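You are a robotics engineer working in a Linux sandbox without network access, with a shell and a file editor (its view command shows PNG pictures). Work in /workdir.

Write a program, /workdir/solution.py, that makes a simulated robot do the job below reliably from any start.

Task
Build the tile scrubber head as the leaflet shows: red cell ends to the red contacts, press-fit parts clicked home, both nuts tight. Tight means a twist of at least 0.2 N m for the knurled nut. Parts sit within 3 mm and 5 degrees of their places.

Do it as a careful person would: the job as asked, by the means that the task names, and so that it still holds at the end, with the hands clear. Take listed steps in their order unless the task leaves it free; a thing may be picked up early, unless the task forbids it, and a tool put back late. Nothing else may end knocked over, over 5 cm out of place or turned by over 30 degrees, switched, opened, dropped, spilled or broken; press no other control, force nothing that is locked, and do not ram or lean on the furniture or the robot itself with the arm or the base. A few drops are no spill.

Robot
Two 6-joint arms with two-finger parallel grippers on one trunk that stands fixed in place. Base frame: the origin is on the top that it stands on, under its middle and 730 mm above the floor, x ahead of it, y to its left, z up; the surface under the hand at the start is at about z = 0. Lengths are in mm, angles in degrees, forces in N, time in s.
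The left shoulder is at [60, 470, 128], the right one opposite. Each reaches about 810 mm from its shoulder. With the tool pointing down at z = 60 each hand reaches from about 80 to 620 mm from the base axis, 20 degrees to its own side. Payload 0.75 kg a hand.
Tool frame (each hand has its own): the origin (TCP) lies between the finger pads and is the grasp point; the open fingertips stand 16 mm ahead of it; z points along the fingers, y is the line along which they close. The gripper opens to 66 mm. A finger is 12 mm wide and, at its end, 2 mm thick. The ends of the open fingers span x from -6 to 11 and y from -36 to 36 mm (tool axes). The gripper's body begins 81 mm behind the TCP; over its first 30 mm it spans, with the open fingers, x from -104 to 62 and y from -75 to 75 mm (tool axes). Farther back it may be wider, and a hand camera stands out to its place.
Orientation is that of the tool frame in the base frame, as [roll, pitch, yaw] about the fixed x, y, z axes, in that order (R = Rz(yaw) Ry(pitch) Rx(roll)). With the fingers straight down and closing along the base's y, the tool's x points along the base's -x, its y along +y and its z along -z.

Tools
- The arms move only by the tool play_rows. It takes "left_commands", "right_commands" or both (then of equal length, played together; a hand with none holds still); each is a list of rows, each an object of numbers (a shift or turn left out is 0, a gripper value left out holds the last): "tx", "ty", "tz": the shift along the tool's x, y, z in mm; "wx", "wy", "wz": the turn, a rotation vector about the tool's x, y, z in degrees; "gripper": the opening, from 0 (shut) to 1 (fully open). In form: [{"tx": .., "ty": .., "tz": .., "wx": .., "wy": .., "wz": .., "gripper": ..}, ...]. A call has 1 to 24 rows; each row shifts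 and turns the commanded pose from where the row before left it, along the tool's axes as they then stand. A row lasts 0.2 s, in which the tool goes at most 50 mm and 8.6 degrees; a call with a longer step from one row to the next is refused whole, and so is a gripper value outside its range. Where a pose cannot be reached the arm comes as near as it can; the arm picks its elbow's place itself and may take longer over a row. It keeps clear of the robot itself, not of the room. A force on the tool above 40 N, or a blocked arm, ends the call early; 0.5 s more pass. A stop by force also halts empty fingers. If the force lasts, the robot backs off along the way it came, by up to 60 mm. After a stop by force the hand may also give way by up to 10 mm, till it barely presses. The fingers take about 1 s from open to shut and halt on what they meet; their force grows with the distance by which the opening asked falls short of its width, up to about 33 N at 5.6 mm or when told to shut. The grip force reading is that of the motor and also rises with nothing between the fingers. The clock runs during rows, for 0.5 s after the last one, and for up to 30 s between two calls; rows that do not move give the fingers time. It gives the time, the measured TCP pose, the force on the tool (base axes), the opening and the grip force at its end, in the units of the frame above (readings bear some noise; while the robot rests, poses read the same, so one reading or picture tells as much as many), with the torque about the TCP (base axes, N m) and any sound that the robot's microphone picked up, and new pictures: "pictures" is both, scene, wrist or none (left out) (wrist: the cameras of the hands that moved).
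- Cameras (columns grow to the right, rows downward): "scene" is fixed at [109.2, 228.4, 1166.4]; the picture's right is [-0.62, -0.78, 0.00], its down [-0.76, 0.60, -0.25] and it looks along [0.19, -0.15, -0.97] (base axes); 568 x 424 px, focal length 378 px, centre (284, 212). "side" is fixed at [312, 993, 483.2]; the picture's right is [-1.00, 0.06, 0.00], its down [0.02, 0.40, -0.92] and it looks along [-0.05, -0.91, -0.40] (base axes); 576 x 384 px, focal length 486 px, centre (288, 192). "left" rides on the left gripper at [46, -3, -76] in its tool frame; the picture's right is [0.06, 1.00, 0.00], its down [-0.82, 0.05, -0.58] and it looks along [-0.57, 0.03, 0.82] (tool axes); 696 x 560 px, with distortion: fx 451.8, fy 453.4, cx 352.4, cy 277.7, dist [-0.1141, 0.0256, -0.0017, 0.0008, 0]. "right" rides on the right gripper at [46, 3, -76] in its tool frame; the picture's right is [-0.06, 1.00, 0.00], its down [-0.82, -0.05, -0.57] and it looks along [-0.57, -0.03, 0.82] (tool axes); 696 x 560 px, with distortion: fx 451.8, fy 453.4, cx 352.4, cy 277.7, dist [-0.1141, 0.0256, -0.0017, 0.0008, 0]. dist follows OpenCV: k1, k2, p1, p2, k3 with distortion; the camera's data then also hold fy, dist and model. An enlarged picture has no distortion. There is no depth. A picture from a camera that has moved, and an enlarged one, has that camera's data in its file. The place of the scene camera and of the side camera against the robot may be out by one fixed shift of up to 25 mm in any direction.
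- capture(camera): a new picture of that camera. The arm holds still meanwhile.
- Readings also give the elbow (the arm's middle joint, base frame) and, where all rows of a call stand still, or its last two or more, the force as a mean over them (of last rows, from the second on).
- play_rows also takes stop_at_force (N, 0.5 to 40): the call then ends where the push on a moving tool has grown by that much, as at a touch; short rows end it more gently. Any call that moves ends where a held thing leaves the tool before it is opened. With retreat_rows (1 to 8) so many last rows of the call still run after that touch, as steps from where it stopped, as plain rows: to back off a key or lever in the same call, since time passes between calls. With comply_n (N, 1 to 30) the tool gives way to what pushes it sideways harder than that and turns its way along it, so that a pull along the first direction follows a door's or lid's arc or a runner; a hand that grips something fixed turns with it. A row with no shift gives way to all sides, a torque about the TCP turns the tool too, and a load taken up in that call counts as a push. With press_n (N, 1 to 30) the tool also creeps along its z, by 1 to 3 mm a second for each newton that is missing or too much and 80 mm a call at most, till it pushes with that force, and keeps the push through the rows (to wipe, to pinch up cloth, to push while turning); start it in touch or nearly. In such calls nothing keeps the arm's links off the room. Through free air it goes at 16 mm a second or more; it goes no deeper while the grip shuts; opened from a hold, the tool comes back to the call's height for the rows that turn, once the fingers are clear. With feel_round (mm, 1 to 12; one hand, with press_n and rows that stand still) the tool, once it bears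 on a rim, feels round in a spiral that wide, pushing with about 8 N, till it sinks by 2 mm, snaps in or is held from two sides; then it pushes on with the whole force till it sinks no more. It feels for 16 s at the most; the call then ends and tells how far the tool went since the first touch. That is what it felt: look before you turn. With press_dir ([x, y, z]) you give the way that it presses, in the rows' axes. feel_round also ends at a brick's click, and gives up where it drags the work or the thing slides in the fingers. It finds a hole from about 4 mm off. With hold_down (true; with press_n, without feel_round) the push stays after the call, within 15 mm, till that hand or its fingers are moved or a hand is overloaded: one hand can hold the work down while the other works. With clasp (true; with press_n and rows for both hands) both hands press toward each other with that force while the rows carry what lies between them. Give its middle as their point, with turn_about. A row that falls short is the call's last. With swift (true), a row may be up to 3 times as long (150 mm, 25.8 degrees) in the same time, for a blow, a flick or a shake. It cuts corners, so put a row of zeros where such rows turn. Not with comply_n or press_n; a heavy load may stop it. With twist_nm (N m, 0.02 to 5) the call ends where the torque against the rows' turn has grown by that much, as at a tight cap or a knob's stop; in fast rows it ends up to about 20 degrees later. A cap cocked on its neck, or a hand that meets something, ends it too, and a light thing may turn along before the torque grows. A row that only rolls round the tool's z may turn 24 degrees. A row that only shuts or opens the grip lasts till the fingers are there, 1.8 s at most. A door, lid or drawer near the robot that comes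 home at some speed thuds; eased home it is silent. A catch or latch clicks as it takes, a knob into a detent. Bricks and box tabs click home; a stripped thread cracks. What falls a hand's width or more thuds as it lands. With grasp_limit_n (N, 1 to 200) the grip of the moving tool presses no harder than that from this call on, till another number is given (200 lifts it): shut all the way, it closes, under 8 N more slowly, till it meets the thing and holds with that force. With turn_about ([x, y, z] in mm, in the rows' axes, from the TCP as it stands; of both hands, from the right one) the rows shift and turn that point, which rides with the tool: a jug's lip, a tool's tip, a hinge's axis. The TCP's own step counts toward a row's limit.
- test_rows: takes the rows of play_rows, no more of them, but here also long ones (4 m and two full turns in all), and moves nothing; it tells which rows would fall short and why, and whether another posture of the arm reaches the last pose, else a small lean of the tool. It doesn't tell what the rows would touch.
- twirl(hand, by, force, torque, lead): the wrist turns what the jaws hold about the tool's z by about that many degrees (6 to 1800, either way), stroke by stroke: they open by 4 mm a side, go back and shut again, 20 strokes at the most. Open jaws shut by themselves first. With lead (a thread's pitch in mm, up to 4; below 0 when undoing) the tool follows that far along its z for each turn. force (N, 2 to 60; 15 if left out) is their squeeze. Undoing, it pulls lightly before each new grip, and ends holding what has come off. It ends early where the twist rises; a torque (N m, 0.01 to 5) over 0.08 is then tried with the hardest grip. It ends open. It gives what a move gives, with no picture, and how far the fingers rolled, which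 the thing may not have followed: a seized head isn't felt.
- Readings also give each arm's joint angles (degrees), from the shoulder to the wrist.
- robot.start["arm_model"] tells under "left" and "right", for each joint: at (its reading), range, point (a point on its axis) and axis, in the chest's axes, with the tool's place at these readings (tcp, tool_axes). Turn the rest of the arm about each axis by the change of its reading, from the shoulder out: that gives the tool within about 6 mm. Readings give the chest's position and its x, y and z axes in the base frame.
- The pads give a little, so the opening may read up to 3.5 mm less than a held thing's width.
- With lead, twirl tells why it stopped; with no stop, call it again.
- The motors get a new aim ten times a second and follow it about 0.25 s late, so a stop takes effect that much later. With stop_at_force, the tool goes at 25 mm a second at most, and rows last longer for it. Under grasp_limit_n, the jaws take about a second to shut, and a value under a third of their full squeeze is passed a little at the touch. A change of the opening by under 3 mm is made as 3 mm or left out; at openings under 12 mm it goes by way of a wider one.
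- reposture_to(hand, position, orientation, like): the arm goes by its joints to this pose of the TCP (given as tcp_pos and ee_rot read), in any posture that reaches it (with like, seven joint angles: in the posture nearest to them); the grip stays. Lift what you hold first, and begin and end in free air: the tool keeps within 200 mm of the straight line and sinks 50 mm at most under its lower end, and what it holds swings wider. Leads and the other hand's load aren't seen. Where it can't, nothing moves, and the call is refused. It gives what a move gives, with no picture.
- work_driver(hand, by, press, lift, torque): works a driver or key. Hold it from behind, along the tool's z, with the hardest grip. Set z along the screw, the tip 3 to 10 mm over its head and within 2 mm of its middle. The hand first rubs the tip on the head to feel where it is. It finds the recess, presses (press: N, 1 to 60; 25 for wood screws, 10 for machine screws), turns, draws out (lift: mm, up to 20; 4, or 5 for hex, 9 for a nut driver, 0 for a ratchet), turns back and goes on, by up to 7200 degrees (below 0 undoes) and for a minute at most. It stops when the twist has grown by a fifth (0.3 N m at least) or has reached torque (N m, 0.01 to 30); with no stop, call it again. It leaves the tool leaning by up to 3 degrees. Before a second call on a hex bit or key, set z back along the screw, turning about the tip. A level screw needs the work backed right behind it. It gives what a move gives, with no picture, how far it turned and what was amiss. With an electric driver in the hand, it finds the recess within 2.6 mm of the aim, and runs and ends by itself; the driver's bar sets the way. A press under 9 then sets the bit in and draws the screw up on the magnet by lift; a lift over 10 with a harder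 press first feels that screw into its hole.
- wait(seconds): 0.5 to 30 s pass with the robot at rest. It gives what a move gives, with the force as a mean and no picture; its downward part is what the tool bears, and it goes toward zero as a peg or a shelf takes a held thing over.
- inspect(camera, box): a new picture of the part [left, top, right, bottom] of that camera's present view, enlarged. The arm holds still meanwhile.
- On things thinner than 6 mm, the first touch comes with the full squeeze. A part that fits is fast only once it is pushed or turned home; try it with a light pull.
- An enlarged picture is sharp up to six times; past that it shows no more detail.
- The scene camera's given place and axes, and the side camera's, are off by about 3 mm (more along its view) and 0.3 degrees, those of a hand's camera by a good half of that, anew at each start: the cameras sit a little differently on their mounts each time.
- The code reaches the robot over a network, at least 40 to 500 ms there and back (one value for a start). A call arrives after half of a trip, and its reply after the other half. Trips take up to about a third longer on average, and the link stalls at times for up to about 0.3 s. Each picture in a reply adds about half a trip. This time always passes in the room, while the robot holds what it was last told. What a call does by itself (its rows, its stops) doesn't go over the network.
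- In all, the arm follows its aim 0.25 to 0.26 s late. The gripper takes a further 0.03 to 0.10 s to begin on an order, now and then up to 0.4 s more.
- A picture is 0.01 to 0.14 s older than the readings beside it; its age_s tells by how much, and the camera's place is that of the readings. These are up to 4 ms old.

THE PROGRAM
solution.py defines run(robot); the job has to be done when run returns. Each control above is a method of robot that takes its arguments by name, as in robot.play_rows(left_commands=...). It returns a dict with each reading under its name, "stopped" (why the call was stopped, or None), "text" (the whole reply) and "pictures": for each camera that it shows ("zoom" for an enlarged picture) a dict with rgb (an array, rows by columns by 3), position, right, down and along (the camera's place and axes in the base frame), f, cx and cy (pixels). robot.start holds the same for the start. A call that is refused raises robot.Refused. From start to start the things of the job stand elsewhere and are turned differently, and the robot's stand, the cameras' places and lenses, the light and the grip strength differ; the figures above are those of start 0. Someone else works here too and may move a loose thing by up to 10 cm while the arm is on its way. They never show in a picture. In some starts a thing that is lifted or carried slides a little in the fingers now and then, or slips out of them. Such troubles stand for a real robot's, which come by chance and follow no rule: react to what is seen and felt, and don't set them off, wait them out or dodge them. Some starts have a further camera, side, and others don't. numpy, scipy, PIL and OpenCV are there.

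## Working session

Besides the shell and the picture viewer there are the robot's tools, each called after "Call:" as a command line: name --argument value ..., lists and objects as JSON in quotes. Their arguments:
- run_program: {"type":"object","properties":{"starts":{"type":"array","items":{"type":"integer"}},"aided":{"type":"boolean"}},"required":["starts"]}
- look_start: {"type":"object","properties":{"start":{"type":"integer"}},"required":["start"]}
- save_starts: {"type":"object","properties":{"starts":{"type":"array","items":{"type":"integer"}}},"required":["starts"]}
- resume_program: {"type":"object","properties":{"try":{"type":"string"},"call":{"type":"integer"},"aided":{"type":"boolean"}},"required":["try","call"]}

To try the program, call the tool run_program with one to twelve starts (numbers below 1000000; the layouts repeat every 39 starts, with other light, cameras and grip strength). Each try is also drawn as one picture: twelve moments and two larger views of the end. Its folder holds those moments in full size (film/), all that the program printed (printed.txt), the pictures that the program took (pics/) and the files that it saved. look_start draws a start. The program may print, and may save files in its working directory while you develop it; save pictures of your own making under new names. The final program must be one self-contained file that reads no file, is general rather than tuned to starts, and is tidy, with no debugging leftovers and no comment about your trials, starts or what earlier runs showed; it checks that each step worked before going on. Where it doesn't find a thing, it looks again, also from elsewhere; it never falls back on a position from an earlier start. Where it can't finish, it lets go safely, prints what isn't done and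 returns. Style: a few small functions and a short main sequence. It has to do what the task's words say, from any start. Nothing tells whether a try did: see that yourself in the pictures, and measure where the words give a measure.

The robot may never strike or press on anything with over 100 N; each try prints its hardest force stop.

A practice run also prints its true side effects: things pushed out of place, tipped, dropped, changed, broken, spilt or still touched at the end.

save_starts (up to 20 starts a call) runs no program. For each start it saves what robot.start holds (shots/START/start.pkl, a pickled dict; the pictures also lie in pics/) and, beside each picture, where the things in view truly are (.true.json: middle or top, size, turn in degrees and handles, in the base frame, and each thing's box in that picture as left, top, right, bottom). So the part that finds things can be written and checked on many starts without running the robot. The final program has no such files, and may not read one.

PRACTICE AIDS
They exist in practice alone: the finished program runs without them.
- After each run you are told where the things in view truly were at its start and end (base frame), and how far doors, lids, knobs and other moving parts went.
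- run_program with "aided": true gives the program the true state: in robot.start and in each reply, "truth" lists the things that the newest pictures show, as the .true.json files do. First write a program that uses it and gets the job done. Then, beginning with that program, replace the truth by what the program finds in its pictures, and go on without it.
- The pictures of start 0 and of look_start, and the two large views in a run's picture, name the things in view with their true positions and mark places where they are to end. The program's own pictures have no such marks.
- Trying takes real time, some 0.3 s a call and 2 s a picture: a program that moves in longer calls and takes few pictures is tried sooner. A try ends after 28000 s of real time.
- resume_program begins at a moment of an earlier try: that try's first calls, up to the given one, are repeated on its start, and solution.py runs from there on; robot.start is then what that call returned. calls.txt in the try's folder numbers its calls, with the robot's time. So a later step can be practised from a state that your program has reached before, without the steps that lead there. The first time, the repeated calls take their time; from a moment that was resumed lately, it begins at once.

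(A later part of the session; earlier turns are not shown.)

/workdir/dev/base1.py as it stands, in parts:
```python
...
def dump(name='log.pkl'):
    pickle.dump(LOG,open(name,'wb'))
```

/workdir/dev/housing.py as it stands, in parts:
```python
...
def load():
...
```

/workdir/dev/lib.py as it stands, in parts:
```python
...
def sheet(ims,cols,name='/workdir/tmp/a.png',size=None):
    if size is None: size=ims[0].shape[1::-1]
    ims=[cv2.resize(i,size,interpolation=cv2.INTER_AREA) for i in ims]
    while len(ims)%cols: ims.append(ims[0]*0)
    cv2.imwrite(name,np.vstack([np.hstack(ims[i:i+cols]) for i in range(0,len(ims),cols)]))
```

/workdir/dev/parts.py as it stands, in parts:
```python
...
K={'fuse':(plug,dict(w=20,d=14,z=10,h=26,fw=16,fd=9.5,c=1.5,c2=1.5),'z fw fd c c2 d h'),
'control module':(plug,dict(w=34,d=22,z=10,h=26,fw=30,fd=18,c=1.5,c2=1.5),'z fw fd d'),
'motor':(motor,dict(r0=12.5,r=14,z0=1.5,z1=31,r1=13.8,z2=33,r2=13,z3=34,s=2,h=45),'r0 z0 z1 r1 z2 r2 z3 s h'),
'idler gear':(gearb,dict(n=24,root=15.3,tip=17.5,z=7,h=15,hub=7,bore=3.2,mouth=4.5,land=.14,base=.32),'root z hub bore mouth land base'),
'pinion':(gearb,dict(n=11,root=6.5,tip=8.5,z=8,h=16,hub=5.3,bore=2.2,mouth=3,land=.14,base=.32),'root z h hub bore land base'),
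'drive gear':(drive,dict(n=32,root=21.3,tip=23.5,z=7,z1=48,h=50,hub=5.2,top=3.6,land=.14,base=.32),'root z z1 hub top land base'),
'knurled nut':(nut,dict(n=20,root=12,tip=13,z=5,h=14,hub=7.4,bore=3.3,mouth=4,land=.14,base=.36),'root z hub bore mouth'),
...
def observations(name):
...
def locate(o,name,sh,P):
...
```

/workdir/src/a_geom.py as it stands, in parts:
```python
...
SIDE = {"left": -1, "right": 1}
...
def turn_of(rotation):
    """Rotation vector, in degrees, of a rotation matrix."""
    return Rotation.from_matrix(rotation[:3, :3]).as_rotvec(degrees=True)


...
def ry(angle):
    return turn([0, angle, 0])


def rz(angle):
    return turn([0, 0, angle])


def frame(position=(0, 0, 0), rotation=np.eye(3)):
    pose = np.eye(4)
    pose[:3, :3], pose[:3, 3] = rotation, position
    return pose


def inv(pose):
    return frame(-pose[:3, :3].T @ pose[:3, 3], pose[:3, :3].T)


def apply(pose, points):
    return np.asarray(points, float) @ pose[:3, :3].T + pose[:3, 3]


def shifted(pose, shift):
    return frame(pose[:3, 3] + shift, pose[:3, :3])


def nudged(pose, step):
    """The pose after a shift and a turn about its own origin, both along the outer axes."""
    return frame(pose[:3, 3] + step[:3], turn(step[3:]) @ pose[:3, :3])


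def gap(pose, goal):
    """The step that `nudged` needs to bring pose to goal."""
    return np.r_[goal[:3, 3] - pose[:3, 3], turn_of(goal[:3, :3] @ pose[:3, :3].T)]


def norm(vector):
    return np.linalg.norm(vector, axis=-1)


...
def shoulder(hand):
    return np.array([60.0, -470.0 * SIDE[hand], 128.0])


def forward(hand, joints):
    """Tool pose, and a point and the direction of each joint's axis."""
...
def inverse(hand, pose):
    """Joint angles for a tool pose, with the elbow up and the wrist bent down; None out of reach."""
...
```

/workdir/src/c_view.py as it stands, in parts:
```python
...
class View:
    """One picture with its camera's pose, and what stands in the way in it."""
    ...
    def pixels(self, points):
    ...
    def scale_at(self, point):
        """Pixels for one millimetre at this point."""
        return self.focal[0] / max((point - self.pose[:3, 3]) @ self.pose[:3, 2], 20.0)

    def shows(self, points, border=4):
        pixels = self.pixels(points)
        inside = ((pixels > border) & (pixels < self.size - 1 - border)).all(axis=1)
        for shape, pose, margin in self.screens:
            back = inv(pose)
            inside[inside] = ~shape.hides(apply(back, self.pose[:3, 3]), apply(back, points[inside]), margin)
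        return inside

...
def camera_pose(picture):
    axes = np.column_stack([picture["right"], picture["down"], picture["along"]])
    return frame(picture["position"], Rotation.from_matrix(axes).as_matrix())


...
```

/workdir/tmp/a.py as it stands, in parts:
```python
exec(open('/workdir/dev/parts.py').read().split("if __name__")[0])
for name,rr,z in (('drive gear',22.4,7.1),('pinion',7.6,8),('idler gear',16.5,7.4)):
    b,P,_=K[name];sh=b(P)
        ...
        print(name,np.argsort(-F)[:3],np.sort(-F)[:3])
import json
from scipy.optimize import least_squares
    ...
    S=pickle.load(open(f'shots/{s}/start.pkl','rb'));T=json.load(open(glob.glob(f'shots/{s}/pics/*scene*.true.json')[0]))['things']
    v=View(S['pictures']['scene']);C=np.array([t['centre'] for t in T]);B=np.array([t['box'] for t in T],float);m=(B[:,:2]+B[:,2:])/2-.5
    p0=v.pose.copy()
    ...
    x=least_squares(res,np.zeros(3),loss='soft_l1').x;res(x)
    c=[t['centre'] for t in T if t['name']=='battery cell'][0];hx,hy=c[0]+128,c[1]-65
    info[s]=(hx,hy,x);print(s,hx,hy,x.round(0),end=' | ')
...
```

View /workdir/tmp/a.png

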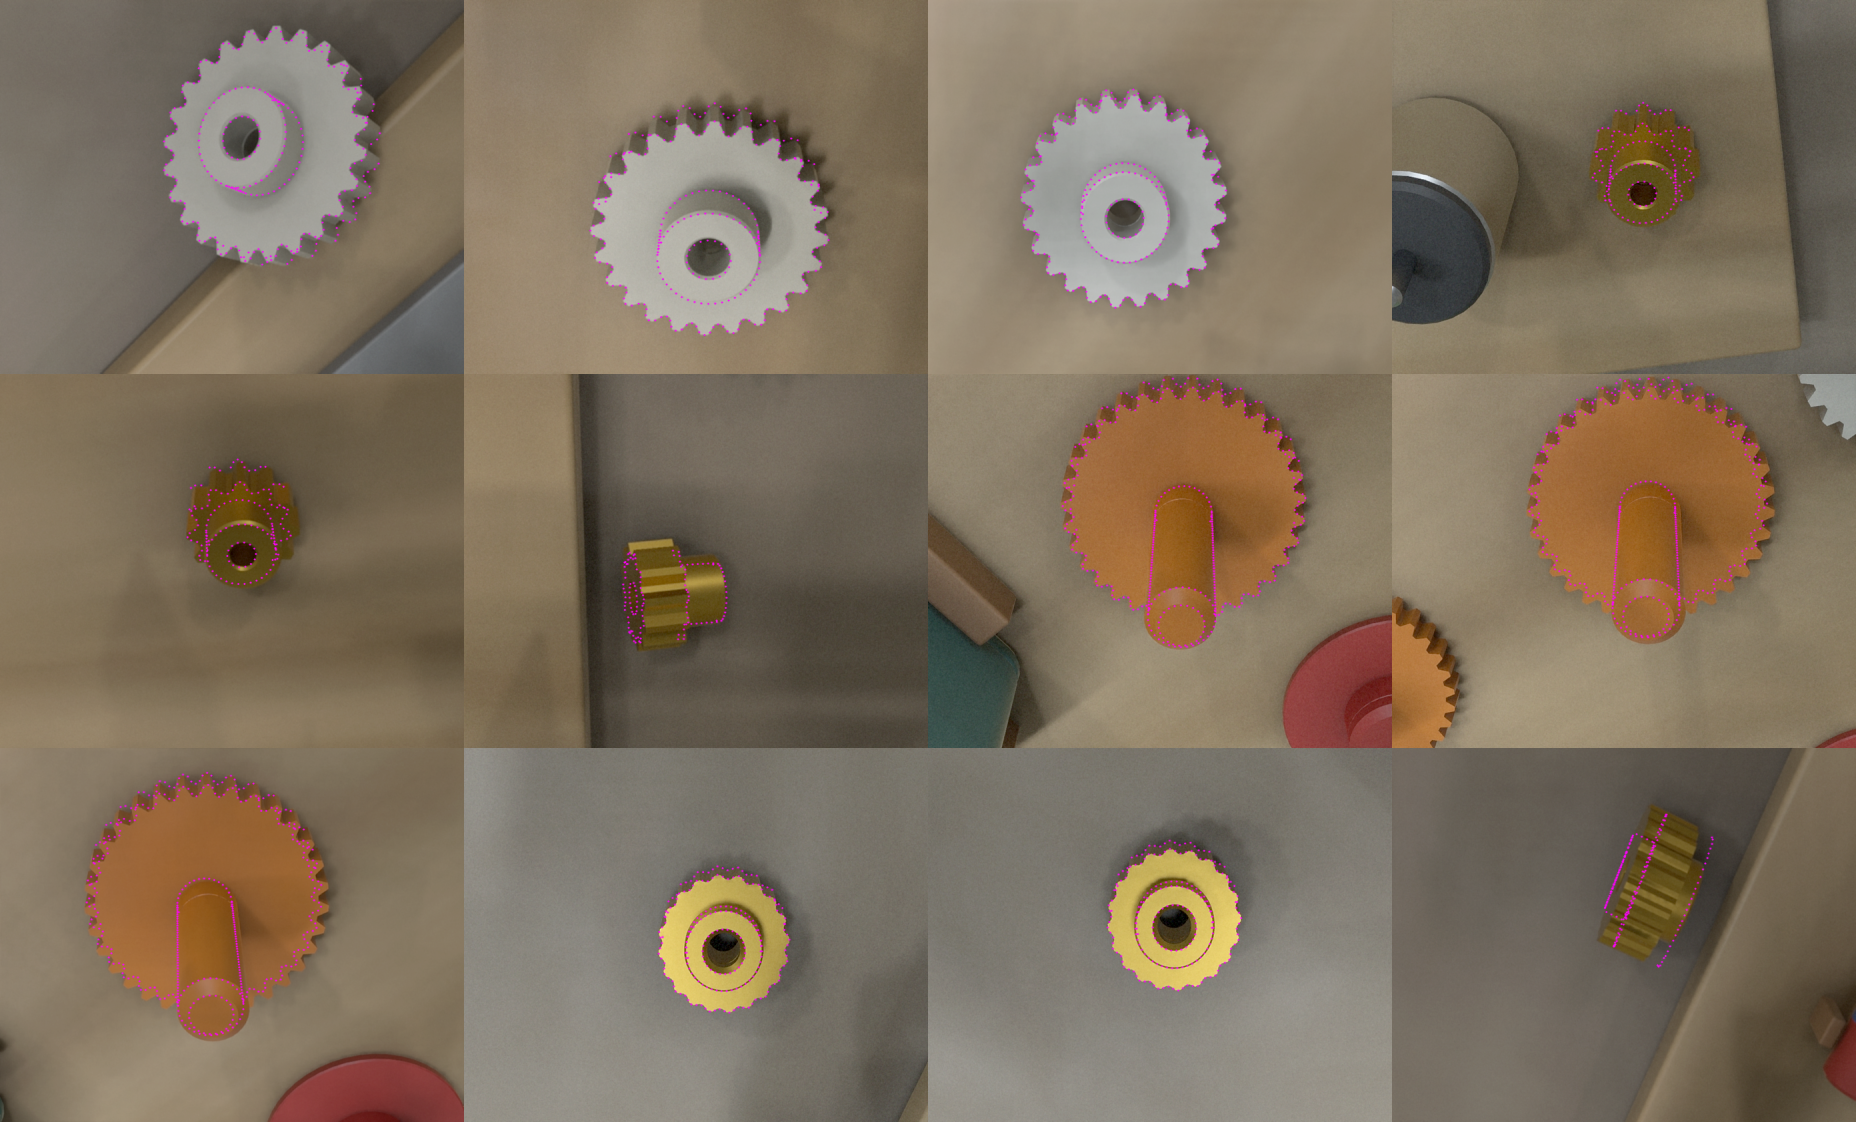

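```bash
cd /workdir; sed -i "s/dict(n=32,root=21.3/dict(n=31,root=21.3/; s/dict(n=11,root=6.5/dict(n=12,root=6.5/" dev/parts.py
python3 - <<'EOF'
s=open('/workdir/tmp/a.py').read()
s=s[:s.index("for name,rr")]+s[s.index("import json"):]
s=s.replace("v=View(S['pictures']['scene']);C=np.array([t['centre'] for t in T]);B=np.array([t['box'] for t in T],float)","v=View(S['pictures']['scene']);C=np.array([t['centre'] for t in T if 'box' in t]);B=np.array([t['box'] for t in T if 'box' in t],float)")
s=s.replace("hx,hy=c[0]+128,c[1]-65","hx,hy=c[0]+128,c[1]-65")
open('/workdir/tmp/a.py','w').write(s)
EOF
python3 tmp/a.py && cp tmp/a.png tmp/b.png; python3 dev/parts.py pinion "drive gear" 2>&1 | grep -v "^reach [654]"
```

```text
0 400.0 0.0 [  4.  -0. -12.] | 1 400.0 -50.0 [ 0. -4. -8.] | 2 400.0 0.0 [  6.  -3. -22.] | 3 400.0 0.0 [-2.  5. -3.] | 4 400.0 0.0 [ -3. -11. -17.] | 5 400.0 0.0 [  5.   6. -12.] | 6 400.0 0.0 [ -4.   6. -18.] | 7 400.0 -50.0 [  4.   2. -18.] | 8 400.0 0.0 [ -8.   7. -23.] | 9 400.0 0.0 [ -9.  -4. -12.] | 10 400.0 -50.0 [-5. -8. -3.] | 11 400.0 0.0 [ 2.  1. -9.] | 12 400.0 -50.0 [ 3.  5. -5.] | 13 350.0 -50.0 [ -9.   1. -11.] | 14 400.0 0.0 [ 5. -3. -7.] | 15 400.0 0.0 [ 1. -7. -3.] | 16 400.0 0.0 [  1.   2. -11.] | 17 400.0 0.0 [ -8.  -8. -10.] | 18 400.0 0.0 [-0. -1. -3.] | 19 400.0 0.0 [  0.   3. -11.] | pinion [(1, 44, 0.36), (1, 46, 0.43), (2, 44, 0.33), (2, 46, 0.37), (4, 26, 0.43), (4, 28, 0.48)]
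10 0.37; 11 0.41; 12 0.37; 13 0.36; 14 0.35; 
reach 3 score 0.423 max step 0.01
reach 3 score 0.429 max step 0.01
{'n': 12, 'root': 6.54, 'tip': 8.5, 'z': 8.05, 'h': 16.14, 'hub': 5.27, 'bore': 2.17, 'mouth': 3, 'land': 0.1, 'base': 0.36}
drive gear [(1, 32, 0.33), (1, 34, 0.38), (1, 38, 0.33), (1, 40, 0.39), (7, 14, 0.33), (7, 16, 0.38), (7, 20, 0.31), (7, 22, 0.31)]
29 0.29; 30 0.31; 31 0.35; 32 0.28; 33 0.28; 
reach 3 score 0.374 max step 0.02
reach 3 score 0.375 max step 0.02
{'n': 31, 'root': 21.45, 'tip': 23.5, 'z': 6.81, 'z1': 47.77, 'h': 50, 'hub': 5.3, 'top': 3.63, 'land': 0.12, 'base': 0.39}
```

View /workdir/tmp/b.png

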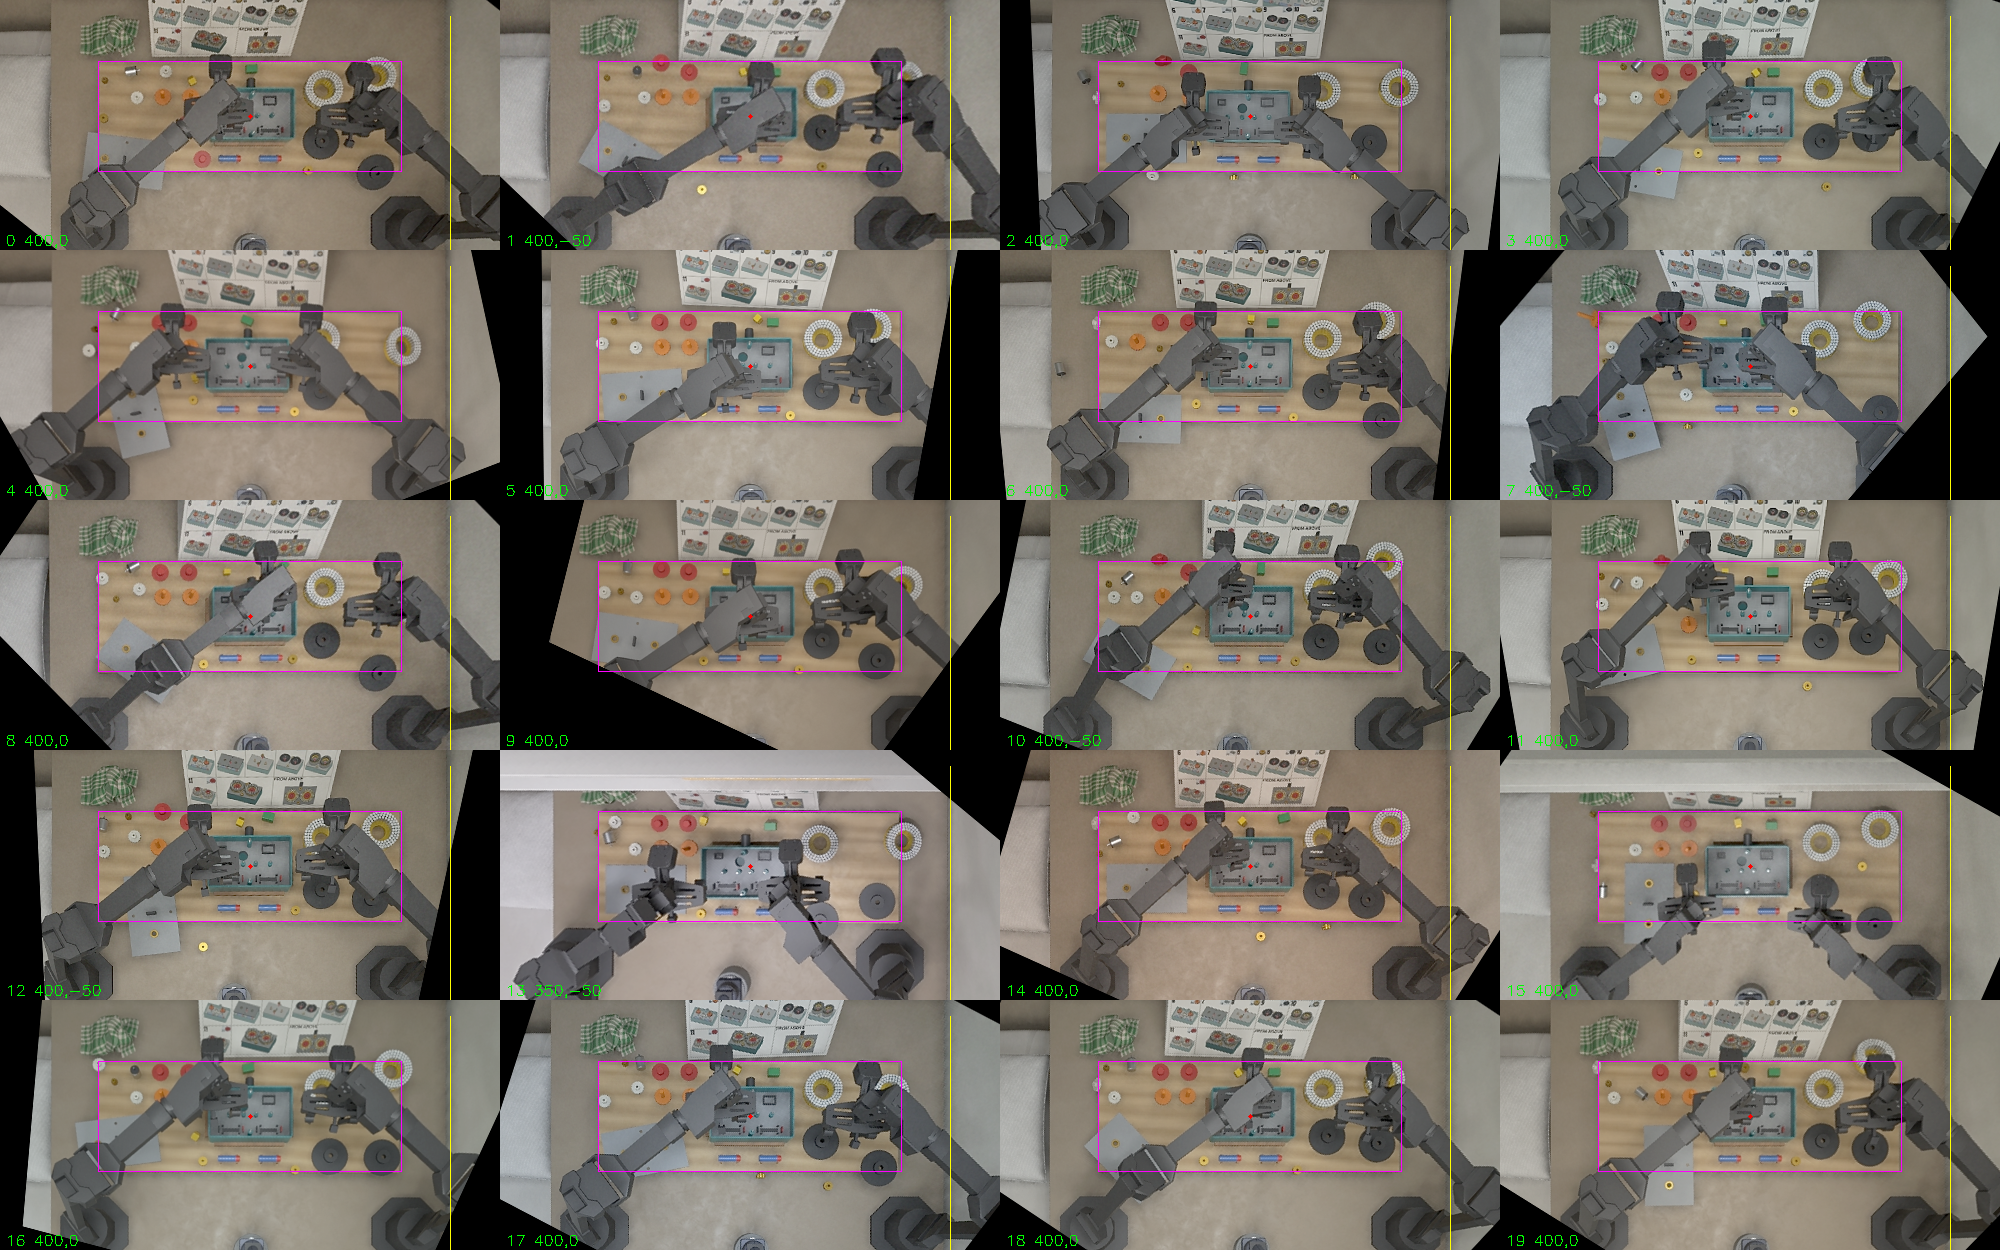

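```bash
cd /workdir
cat > dev/colours.py <<'EOF'
exec(open('/workdir/dev/parts.py').read().split("if __name__")[0])
info=pickle.load(open('/workdir/tmp/layouts.pkl','rb'))
def sil(v,sh,pose):
    m=np.zeros(v.rgb.shape[:2],np.uint8)
    for s in sh.solids: cv2.fillConvexPoly(m,cv2.convexHull((v.pixels(apply(pose,s))*16).astype(np.int32)),1,shift=4)
    return m
S={};tiles=[]
for s in (0,1,2,3,4,7,9):
    L=pickle.load(open(f'/workdir/runs/006_start{s}/log.pkl','rb'));T=L[0][2]['truth']
    for x in L:
        if x[0]=='zoom':
            pic=x[2]['pictures']['zoom'];v=View(pic,shifted(camera_pose(pic),info[s][2]));tiles.append((s,v,T))
            for t in T:
                c=np.array(t['centre'])
                if v.shows(c[None],40)[0]:
                    b,P,_=K[t['name']];o=dict(view=v,t=t);sh=b(P)
                    if 'n' in P: sh=b(P)
                    try: locate(o,t['name'],sh,{k:P[k] for k in P if k!='n'})
                    except Exception as e: continue
                    m=cv2.erode(sil(v,sh,o['pose']),np.ones((3,3)))>0
                    S.setdefault(t['name'],[]).append(('s',s,v.tones[m],np.median(v.tones.reshape(-1,3),0)))
            for nm,p in (('board',[info[s][0]-140,info[s][1]-130,17]),('table',[170,-120,0])):
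                if v.shows(np.array([p]),20)[0]:
                    u=v.pixels(np.array(p)).astype(int);S.setdefault(nm,[]).append(('s',s,v.tones[u[1]-10:u[1]+10,u[0]-10:u[0]+10].reshape(-1,3),np.median(v.tones.reshape(-1,3),0)))
for name in K:
    b,P,_=K[name];sh=b(P)
    for o in observations(name):
        locate(o,name,sh,P);v=o['view'];m=cv2.erode(sil(v,sh,o['pose']),np.ones((5,5)))>0
        S[name].append(('w',o['s'],v.tones[m],np.median(v.tones.reshape(-1,3),0)))
pickle.dump(S,open('/workdir/tmp/colours.pkl','wb'))
for n in S:
    for c in 'sw':
        D=[x for x in S[n] if x[0]==c and len(x[2])>5]
        if not D: continue
        M=np.array([np.median(x[2],0) for x in D]);A=np.vstack([x[2][::max(1,len(x[2])//200)] for x in D]);R=np.array([np.median(x[2],0)-x[3] for x in D])
        print('%-14s %s %2d'%(n,c,len(D)),'L',np.percentile(M[:,0],[0,50,100]),'a',np.percentile(A[:,1],[10,50,90]),'b',np.percentile(A[:,2],[10,50,90]),'relL',np.percentile(R[:,0],[0,50,100]))
sheet([(255*(v.rgb[:,:,::-1]/255.)**.7).astype(np.uint8) for s,v,T in tiles if s in (2,9)][:12],4,size=(480,360))
print([(round(v.scale_at(np.array([400,0,17.])),2),tuple(v.size)) for s,v,T in tiles[::8]])
EOF
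time python3 dev/colours.py
```

```text
driving disc   s 21 L [3.88 4.01 4.21] a [-0.1   0.01  0.05] b [-0.07  0.01  0.07] relL [-0.66 -0.49 -0.33]
driving disc   w  4 L [3.92 4.   4.1 ] a [-0.01  0.    0.02] b [0.01 0.02 0.04] relL [-0.43 -0.41 -0.19]
battery cell   s 10 L [4.46 4.55 4.58] a [-0.57 -0.4   1.14] b [-0.77 -0.61  0.55] relL [-0.23 -0.18 -0.11]
battery cell   w  2 L [4.2  4.31 4.42] a [-0.57 -0.47  1.05] b [-0.77 -0.69  0.42] relL [-0.24 -0.09  0.06]
board          s 10 L [4.73 4.89 4.98] a [0.16 0.22 0.29] b [0.36 0.44 1.01] relL [0.14 0.2  0.41]
table          s  7 L [4.69 4.78 4.81] a [0.02 0.12 0.17] b [0.07 0.19 0.28] relL [0.07 0.1  0.11]
drive gear     s 22 L [4.23 4.44 4.55] a [0.68 0.78 0.83] b [1.02 1.15 1.4 ] relL [-0.34 -0.15 -0.06]
drive gear     w  8 L [4.19 4.29 4.55] a [0.55 0.71 0.78] b [0.58 1.09 1.34] relL [-0.26 -0.09 -0.06]
brush lock     s  8 L [4.22 4.28 4.38] a [1.11 1.25 1.4 ] b [0.55 0.6  0.71] relL [-0.42 -0.37 -0.2 ]
brush lock     w  2 L [4.09 4.13 4.17] a [0.92 1.18 1.3 ] b [0.4  0.54 0.61] relL [-0.39 -0.32 -0.25]
sole plate     s  8 L [4.62 4.71 4.77] a [-0.11  0.    0.04] b [-0.13  0.02  0.06] relL [0.06 0.15 0.21]
sole plate     w  2 L [4.63 4.7  4.77] a [-0.08 -0.07 -0.05] b [-0.11 -0.1  -0.07] relL [0.06 0.07 0.08]
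knurled nut    s  8 L [3.97 4.47 5.17] a [0.05 0.22 0.36] b [0.06 1.   1.23] relL [-0.71 -0.22  0.36]
knurled nut    w  5 L [3.67 3.83 4.85] a [0.21 0.3  0.36] b [0.72 1.08 1.21] relL [-0.55 -0.37  0.3 ]
brush ring     s 19 L [4.42 4.58 4.69] a [-0.09  0.04  0.28] b [-0.04  0.09  1.19] relL [-0.08  0.04  0.14]
brush ring     w  4 L [4.33 4.43 4.62] a [-0.    0.06  0.25] b [0.04 0.16 1.03] relL [0.03 0.13 0.29]
control module s 12 L [4.17 4.24 4.29] a [-1.   -0.86 -0.21] b [0.08 0.18 0.42] relL [-0.41 -0.39 -0.36]
control module w  4 L [3.91 3.96 4.03] a [-0.87 -0.71  0.21] b [0.18 0.23 0.49] relL [-0.25 -0.22 -0.12]
idler gear     s 20 L [4.41 4.99 5.19] a [-0.07  0.02  0.07] b [-0.03  0.08  0.16] relL [-0.06  0.44  0.55]
idler gear     w 11 L [4.45 4.82 5.  ] a [-0.03  0.02  0.04] b [0.01 0.1  0.13] relL [0.25 0.33 0.64]
fuse           s  9 L [4.54 4.61 4.81] a [0.16 0.26 0.35] b [0.96 1.35 1.69] relL [-0.1  -0.04  0.12]
fuse           w  6 L [3.95 4.11 4.19] a [0.25 0.28 0.36] b [1.   1.45 1.64] relL [-0.42 -0.13 -0.01]
motor          s  9 L [3.98 4.34 4.47] a [-0.07  0.04  0.22] b [-0.05  0.09  0.41] relL [-0.71 -0.21 -0.09]
motor          w  5 L [3.67 4.06 4.16] a [-0.04  0.02  0.16] b [-0.04  0.09  0.3 ] relL [-0.74 -0.23  0.01]
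pinion         s  9 L [3.73 3.97 4.09] a [0.23 0.37 0.48] b [0.88 1.17 1.45] relL [-0.83 -0.59 -0.46]
pinion         w  6 L [3.49 3.75 4.3 ] a [0.24 0.33 0.51] b [0.55 1.14 1.39] relL [-0.73 -0.47 -0.24]
[(np.float64(1.36), (np.int64(568), np.int64(424))), (np.float64(1.36), (np.int64(568), np.int64(424))), (np.float64(1.38), (np.int64(568), np.int64(424))), (np.float64(1.38), (np.int64(568), np.int64(424))), (np.float64(1.36), (np.int64(568), np.int64(424))), (np.float64(1.39), (np.int64(568), np.int64(424))), (np.float64(1.38), (np.int64(568), np.int64(424)))]
real	1m1.021s
user	1m40.294s
sys	0m3.565s
```

View /workdir/tmp/a.png

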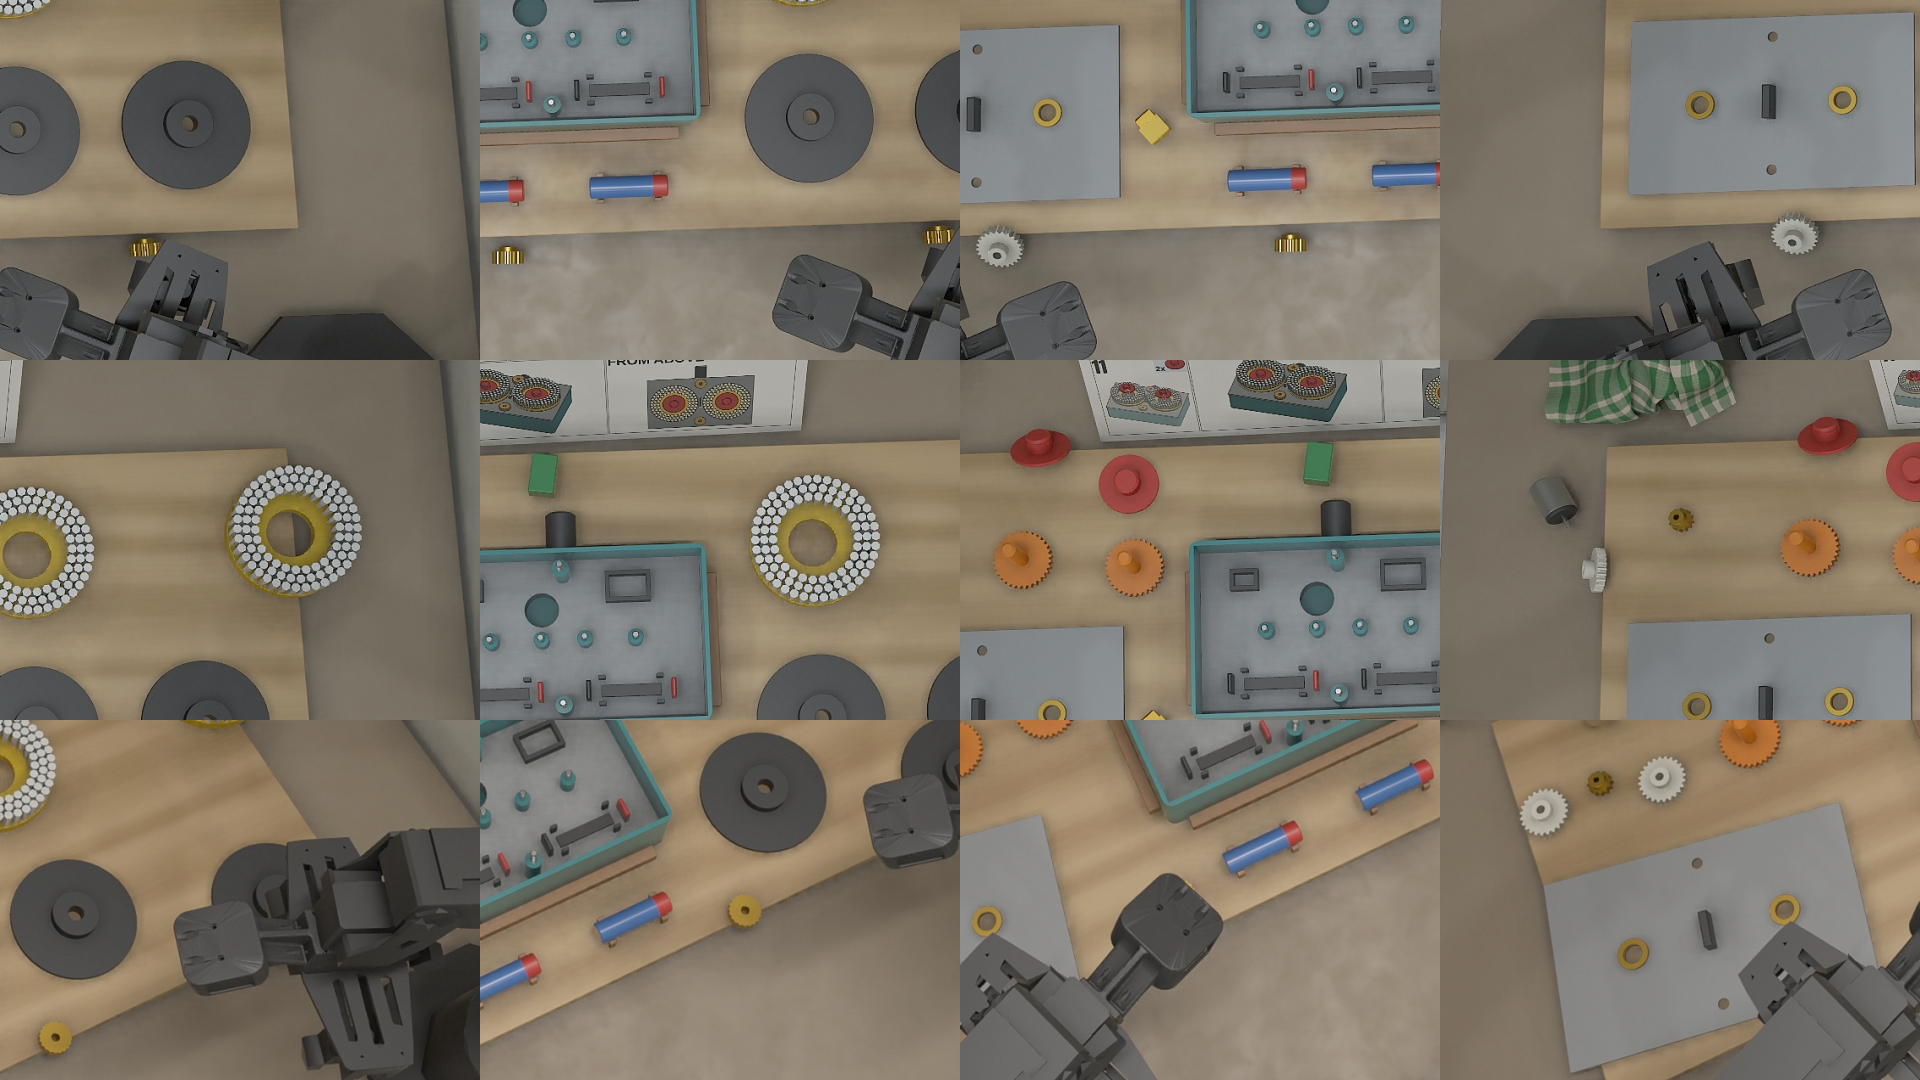

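```bash
cd /workdir
cat > dev/exp1.py <<'EOF'
import pickle
LOG=[]
class Arm:
    def __init__(s,robot,hand):
        s.robot,s.hand=robot,hand;s.take(robot.start);s.aim=s.q.copy();s.slack=np.array([.25,1.1,.5,.3,.5,.4]);s.dir=np.zeros(6)
    def take(s,r):
        h=s.hand;s.r=r;s.pose=frame(r[h+'_tcp_pos'],Rotation.from_euler('xyz',r[h+'_ee_rot'],degrees=True).as_matrix());s.q=inverse(h,s.pose)
    def play(s,aims,tag,grip=None,**k):
        rows=[];A=forward(s.hand,s.aim)[0]
        for a in aims:
            B=forward(s.hand,a)[0];n=int(max(norm(gap(A,B)[:3])/48,norm(gap(A,B)[3:])/8.3))+1;g=gap(A,B);P=A
            for i in range(n):
                Q=nudged(A,g*(i+1)/n);d=inv(P)@Q;rows.append(dict(zip(('tx','ty','tz','wx','wy','wz'),map(float,np.r_[d[:3,3],turn_of(d)]))));P=Q
            A=B
        if grip is not None: rows[0]['gripper']=grip
        q0,a0=s.q,s.aim;s.aim=aims[-1].copy()
        while rows:
            s.take(s.robot.play_rows(**{s.hand+'_commands':rows[:24]},**k));rows=rows[24:]
            if s.r['stopped'] or 'out of reach' in s.r['text']: print(tag,s.r['stopped'],'reach' in s.r['text']);s.aim=s.q.copy();break
        LOG.append(dict(tag=tag,h=s.hand,q0=q0,a0=a0,q=s.q,aim=s.aim,r={k:v for k,v in s.r.items() if k!='pictures'}))
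    def follow(s,path,tag,share=.8,still=0,**k):
        lag=s.aim-s.q;q=s.q;aims=[]
        for i,p in enumerate(path):
            d=np.where(np.abs(p-q)>.015,np.sign(p-q),0)
            new=np.where(d!=0,d*np.maximum(d*lag,share*s.slack),lag)
            if np.abs(new-lag).max()>.1: aims.append(q+new)
            lag=new;q=p;aims.append(q+lag)
        s.play(aims+[aims[-1]]*still,tag,**k);LOG[-1]['goal']=path[-1]
    def go(s,T,tag,step=30,**k):
        g=gap(s.pose,T);n=int(1.5*max(norm(g[:3])/step,norm(g[3:])/8))+1;t=(np.arange(n)+1)/n;t=t*t*(3-2*t)
        s.follow([inverse(s.hand,nudged(s.pose,g*x)) for x in t],tag,**k)
def mk(h,p,tilt=0,spin=0,az=0):
    d=np.array(p)-shoulder(h);return frame(p,rz(math.degrees(math.atan2(d[1],d[0]))+az)@ry(180-tilt)@rz(spin))
def run(robot):
    rng=np.random.default_rng(1)
    A={h:Arm(robot,h) for h in SIDE}
    for h,a in A.items(): a.go(mk(h,[20,-SIDE[h]*205,240],0,-SIDE[h]*90),'park',45)
    pic=robot.capture(camera='scene')
    for h,a in A.items():
        sg=-SIDE[h]
        a.go(mk(h,[190,sg*100,200],0),'via',45,grip=0)
        for az in (0,45):
            for k in range(3):
                T=mk(h,[185+rng.uniform(-8,8),-sg*110+rng.uniform(-8,8),80+rng.uniform(-8,8)],28+rng.uniform(-2,2),0,az*sg)
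                a.go(T,'far',45 if k==0 else 10)
                for i in range(4): a.go(T,'settle')
                a.follow([a.q],'rest',still=1)
            T[2,3]=30;a.go(T,'down',10);a.go(T,'settle')
            q1=inverse(h,shifted(T,[0,0,-10]));dq=q1-inverse(h,T)
            for i in range(9):
                a.play([a.aim+dq/2,a.aim+dq,a.aim+dq,a.aim+dq,a.aim+dq],'press')
                if a.r['stopped'] or abs(a.r[h+'_mean force'][2])>27: break
            T[2,3]=80;a.play([a.q],'unload');a.go(T,'up',20)
        a.go(mk(h,[190,sg*100,200],0),'via',45);a.go(mk(h,[20,sg*205,240],0,sg*90),'park',45)
    pickle.dump(LOG,open('log.pkl','wb'))
EOF
cat src/a_geom.py dev/exp1.py > solution.py
python3 - <<'EOF'
exec(open('/workdir/solution.py').read())
for h in SIDE:
    T=mk(h,[20,-SIDE[h]*205,240],0,-SIDE[h]*90);q=inverse(h,T);print(q.round(0),forward(h,q)[1][2].round(0),T[:3,0].round(2))
    print(inverse(h,mk(h,[185,SIDE[h]*110,30],28,0,-45*SIDE[h])).round(0))
EOF
```

```text
[ 99. -17. 106.  -0.  91. -90.] [ 65. 502. 432.] [ 0.99 -0.15 -0.  ]
[ 85.  43.  67. -27.  56.  65.]
[ 99. -17. 106.  -0.  91. -90.] [  65. -502.  432.] [ 0.99  0.15 -0.  ]
[ 85.  43.  67. -27.  56.  65.]
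```

Call:
run_program --starts '[0,8,9,18]'

```text
start 0: the program ran to its end; ended at 203 s after 121 calls; force stops 2, the hardest at 46 N; side effects: none; picture: runs/007_start0/film.png
truly, at the start (base frame, mm): sole plate middle [266.0, 377.0, 29.0], turned 83.0 degrees; idler gear middle [455.0, 340.0, 25.0], turned -90.0 degrees; drive gear middle [458.0, 180.0, 42.0], turned -90.0 degrees; driving disc middle [325.0, -210.0, 25.0], turned -90.0 degrees; brush ring middle [475.0, -210.0, 32.0], turned -90.0 degrees; idler gear middle [533.0, 254.0, 25.0], turned 176.0 degrees; drive gear middle [458.0, 263.0, 42.0], turned -90.0 degrees; driving disc middle [231.0, -373.0, 24.0], turned -7.0 degrees; brush ring middle [513.0, -366.0, 32.0], turned 145.0 degrees; motor middle [531.0, 352.0, 31.0], turned -170.0 degrees; pinion middle [507.0, 436.0, 25.0], turned -136.0 degrees; control module middle [536.0, 1.0, 30.0], turned 92.0 degrees; fuse middle [506.0, 177.0, 24.0], turned -62.0 degrees; battery cell middle [272.0, 65.0, 30.0], turned -90.0 degrees; knurled nut middle [393.0, 439.0, 24.0], turned 100.0 degrees; brush lock middle [376.0, 193.0, 25.0], turned -137.0 degrees
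truly, at the end (base frame, mm): sole plate middle [266.0, 377.0, 29.0], turned 83.0 degrees; idler gear middle [455.0, 340.0, 25.0], turned -90.0 degrees; drive gear middle [458.0, 180.0, 42.0], turned -90.0 degrees; driving disc middle [325.0, -210.0, 25.0], turned -90.0 degrees; brush ring middle [475.0, -210.0, 32.0], turned -90.0 degrees; idler gear middle [533.0, 254.0, 25.0], turned 176.0 degrees; drive gear middle [458.0, 263.0, 42.0], turned -90.0 degrees; driving disc middle [231.0, -373.0, 24.0], turned -7.0 degrees; brush ring middle [513.0, -366.0, 32.0], turned 145.0 degrees; motor middle [531.0, 352.0, 31.0], turned -170.0 degrees; pinion middle [507.0, 436.0, 25.0], turned -136.0 degrees; control module middle [536.0, 1.0, 30.0], turned 92.0 degrees; fuse middle [506.0, 177.0, 24.0], turned -62.0 degrees; battery cell middle [272.0, 65.0, 30.0], turned -90.0 degrees; knurled nut middle [393.0, 439.0, 24.0], turned 100.0 degrees; brush lock middle [376.0, 193.0, 25.0], turned -137.0 degrees
park None True
park None True
press stopped in row 4 (left hand): the force on the tool passed its limit at 46 N (the readings are from after the stop); the commanded pose is now the measured one False
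press stopped in row 3 (right hand): the force on the tool passed its limit at 46 N (the readings are from after the stop); the commanded pose is now the measured one False

start 8: the program ran to its end; ended at 198 s after 121 calls; force stops 1, the hardest at 46 N; side effects: none; picture: runs/007_start8/film.png
truly, at the start (base frame, mm): sole plate middle [269.0, 325.0, 29.0], turned 54.0 degrees; idler gear middle [481.0, 333.0, 25.0], turned 37.0 degrees; drive gear middle [458.0, 180.0, 42.0], turned -90.0 degrees; driving disc middle [325.0, -210.0, 25.0], turned -90.0 degrees; brush ring middle [475.0, -210.0, 32.0], turned -90.0 degrees; idler gear middle [514.0, 443.0, 25.0], turned 161.0 degrees; drive gear middle [458.0, 263.0, 42.0], turned -90.0 degrees; driving disc middle [226.0, -377.0, 23.0], turned -74.0 degrees; brush ring middle [429.0, -455.0, 29.0], turned -84.0 degrees; motor middle [543.0, 355.0, 31.0], turned -152.0 degrees; pinion middle [453.0, 402.0, 25.0], turned -33.0 degrees; control module middle [540.0, -88.0, 30.0], turned -49.0 degrees; fuse middle [525.0, 75.0, 30.0], turned -90.0 degrees; battery cell middle [272.0, 65.0, 30.0], turned -90.0 degrees; knurled nut middle [255.0, 144.0, 24.0], turned -104.0 degrees; brush lock middle [532.0, 185.0, 25.0], turned -90.0 degrees
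truly, at the end (base frame, mm): sole plate middle [269.0, 325.0, 29.0], turned 54.0 degrees; idler gear middle [481.0, 333.0, 25.0], turned 37.0 degrees; drive gear middle [458.0, 180.0, 42.0], turned -90.0 degrees; driving disc middle [325.0, -210.0, 25.0], turned -90.0 degrees; brush ring middle [475.0, -210.0, 32.0], turned -90.0 degrees; idler gear middle [514.0, 443.0, 25.0], turned 161.0 degrees; drive gear middle [458.0, 263.0, 42.0], turned -90.0 degrees; driving disc middle [226.0, -377.0, 23.0], turned -74.0 degrees; brush ring middle [429.0, -455.0, 29.0], turned -84.0 degrees; motor middle [543.0, 355.0, 31.0], turned -152.0 degrees; pinion middle [453.0, 402.0, 25.0], turned -33.0 degrees; control module middle [540.0, -88.0, 30.0], turned -49.0 degrees; fuse middle [525.0, 75.0, 30.0], turned -90.0 degrees; battery cell middle [272.0, 65.0, 30.0], turned -90.0 degrees; knurled nut middle [255.0, 144.0, 24.0], turned -104.0 degrees; brush lock middle [532.0, 185.0, 25.0], turned -90.0 degrees
park None True
park None True
press stopped in row 4 (left hand): the force on the tool passed its limit at 46 N (the readings are from after the stop); the commanded pose is now the measured one False

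start 9: the program ran to its end; ended at 200 s after 117 calls; force stops 1, the hardest at 47 N; side effects: none; picture: runs/007_start9/film.png
truly, at the start (base frame, mm): sole plate middle [323.0, 346.0, 29.0], turned -99.0 degrees; idler gear middle [455.0, 340.0, 25.0], turned -90.0 degrees; drive gear middle [458.0, 180.0, 42.0], turned -90.0 degrees; driving disc middle [325.0, -210.0, 25.0], turned -90.0 degrees; brush ring middle [475.0, -210.0, 32.0], turned -90.0 degrees; idler gear middle [470.0, 435.0, 25.0], turned 156.0 degrees; drive gear middle [458.0, 263.0, 42.0], turned -90.0 degrees; driving disc middle [264.0, -376.0, 25.0], turned -16.0 degrees; brush ring middle [481.0, -443.0, 32.0], turned 61.0 degrees; motor middle [543.0, 365.0, 31.0], turned -7.0 degrees; pinion middle [474.0, 387.0, 25.0], turned -15.0 degrees; control module middle [538.0, 15.0, 30.0], turned -39.0 degrees; fuse middle [525.0, 75.0, 30.0], turned -90.0 degrees; battery cell middle [272.0, 65.0, 30.0], turned -90.0 degrees; knurled nut middle [265.0, 142.0, 24.0], turned -90.0 degrees; brush lock middle [532.0, 185.0, 25.0], turned -90.0 degrees
truly, at the end (base frame, mm): sole plate middle [323.0, 346.0, 29.0], turned -99.0 degrees; idler gear middle [455.0, 340.0, 25.0], turned -90.0 degrees; drive gear middle [458.0, 180.0, 42.0], turned -90.0 degrees; driving disc middle [325.0, -210.0, 25.0], turned -90.0 degrees; brush ring middle [475.0, -210.0, 32.0], turned -90.0 degrees; idler gear middle [470.0, 435.0, 25.0], turned 156.0 degrees; drive gear middle [458.0, 263.0, 42.0], turned -90.0 degrees; driving disc middle [264.0, -376.0, 25.0], turned -16.0 degrees; brush ring middle [481.0, -443.0, 32.0], turned 61.0 degrees; motor middle [543.0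, 365.0, 31.0], turned -7.0 degrees; pinion middle [474.0, 387.0, 25.0], turned -15.0 degrees; control module middle [538.0, 15.0, 30.0], turned -39.0 degrees; fuse middle [525.0, 75.0, 30.0], turned -90.0 degrees; battery cell middle [272.0, 65.0, 30.0], turned -90.0 degrees; knurled nut middle [265.0, 142.0, 24.0], turned -90.0 degrees; brush lock middle [532.0, 185.0, 25.0], turned -90.0 degrees
park None True
park None True
press stopped in row 4 (right hand): the force on the tool passed its limit at 47 N (the readings are from after the stop); the commanded pose is now the measured one False

start 18: the program ran to its end; ended at 194 s after 119 calls; force stops 2, the hardest at 48 N; side effects: none; picture: runs/007_start18/film.png
truly, at the start (base frame, mm): sole plate middle [274.0, 363.0, 29.0], turned 44.0 degrees; idler gear middle [495.0, 463.0, 18.0], turned -65.0 degrees; drive gear middle [460.0, 190.0, 42.0], turned -163.0 degrees; driving disc middle [339.0, -227.0, 25.0], turned 7.0 degrees; brush ring middle [475.0, -210.0, 32.0], turned -90.0 degrees; idler gear middle [455.0, 408.0, 25.0], turned -90.0 degrees; drive gear middle [458.0, 263.0, 42.0], turned -90.0 degrees; driving disc middle [317.0, -376.0, 25.0], turned -106.0 degrees; brush ring middle [501.0, -391.0, 32.0], turned -54.0 degrees; motor middle [554.0, 357.0, 31.0], turned -11.0 degrees; pinion middle [543.0, 432.0, 25.0], turned -69.0 degrees; control module middle [525.0, -65.0, 30.0], turned -90.0 degrees; fuse middle [529.0, 36.0, 24.0], turned -145.0 degrees; battery cell middle [272.0, 65.0, 30.0], turned -90.0 degrees; knurled nut middle [265.0, 142.0, 24.0], turned -90.0 degrees; brush lock middle [532.0, 185.0, 25.0], turned -90.0 degrees
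truly, at the end (base frame, mm): sole plate middle [274.0, 363.0, 29.0], turned 44.0 degrees; idler gear middle [495.0, 463.0, 18.0], turned -65.0 degrees; drive gear middle [460.0, 190.0, 42.0], turned -163.0 degrees; driving disc middle [339.0, -227.0, 25.0], turned 7.0 degrees; brush ring middle [475.0, -210.0, 32.0], turned -90.0 degrees; idler gear middle [455.0, 408.0, 25.0], turned -90.0 degrees; drive gear middle [458.0, 263.0, 42.0], turned -90.0 degrees; driving disc middle [317.0, -376.0, 25.0], turned -106.0 degrees; brush ring middle [501.0, -391.0, 32.0], turned -54.0 degrees; motor middle [554.0, 357.0, 31.0], turned -11.0 degrees; pinion middle [543.0, 432.0, 25.0], turned -69.0 degrees; control module middle [525.0, -65.0, 30.0], turned -90.0 degrees; fuse middle [529.0, 36.0, 24.0], turned -145.0 degrees; battery cell middle [272.0, 65.0, 30.0], turned -90.0 degrees; knurled nut middle [265.0, 142.0, 24.0], turned -90.0 degrees; brush lock middle [532.0, 185.0, 25.0], turned -90.0 degrees
park None True
park None True
press stopped in row 4 (left hand): the force on the tool passed its limit at 48 N (the readings are from after the stop); the commanded pose is now the measured one False
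press stopped in row 3 (right hand): the force on the tool passed its limit at 46 N (the readings are from after the stop); the commanded pose is now the measured one False
```

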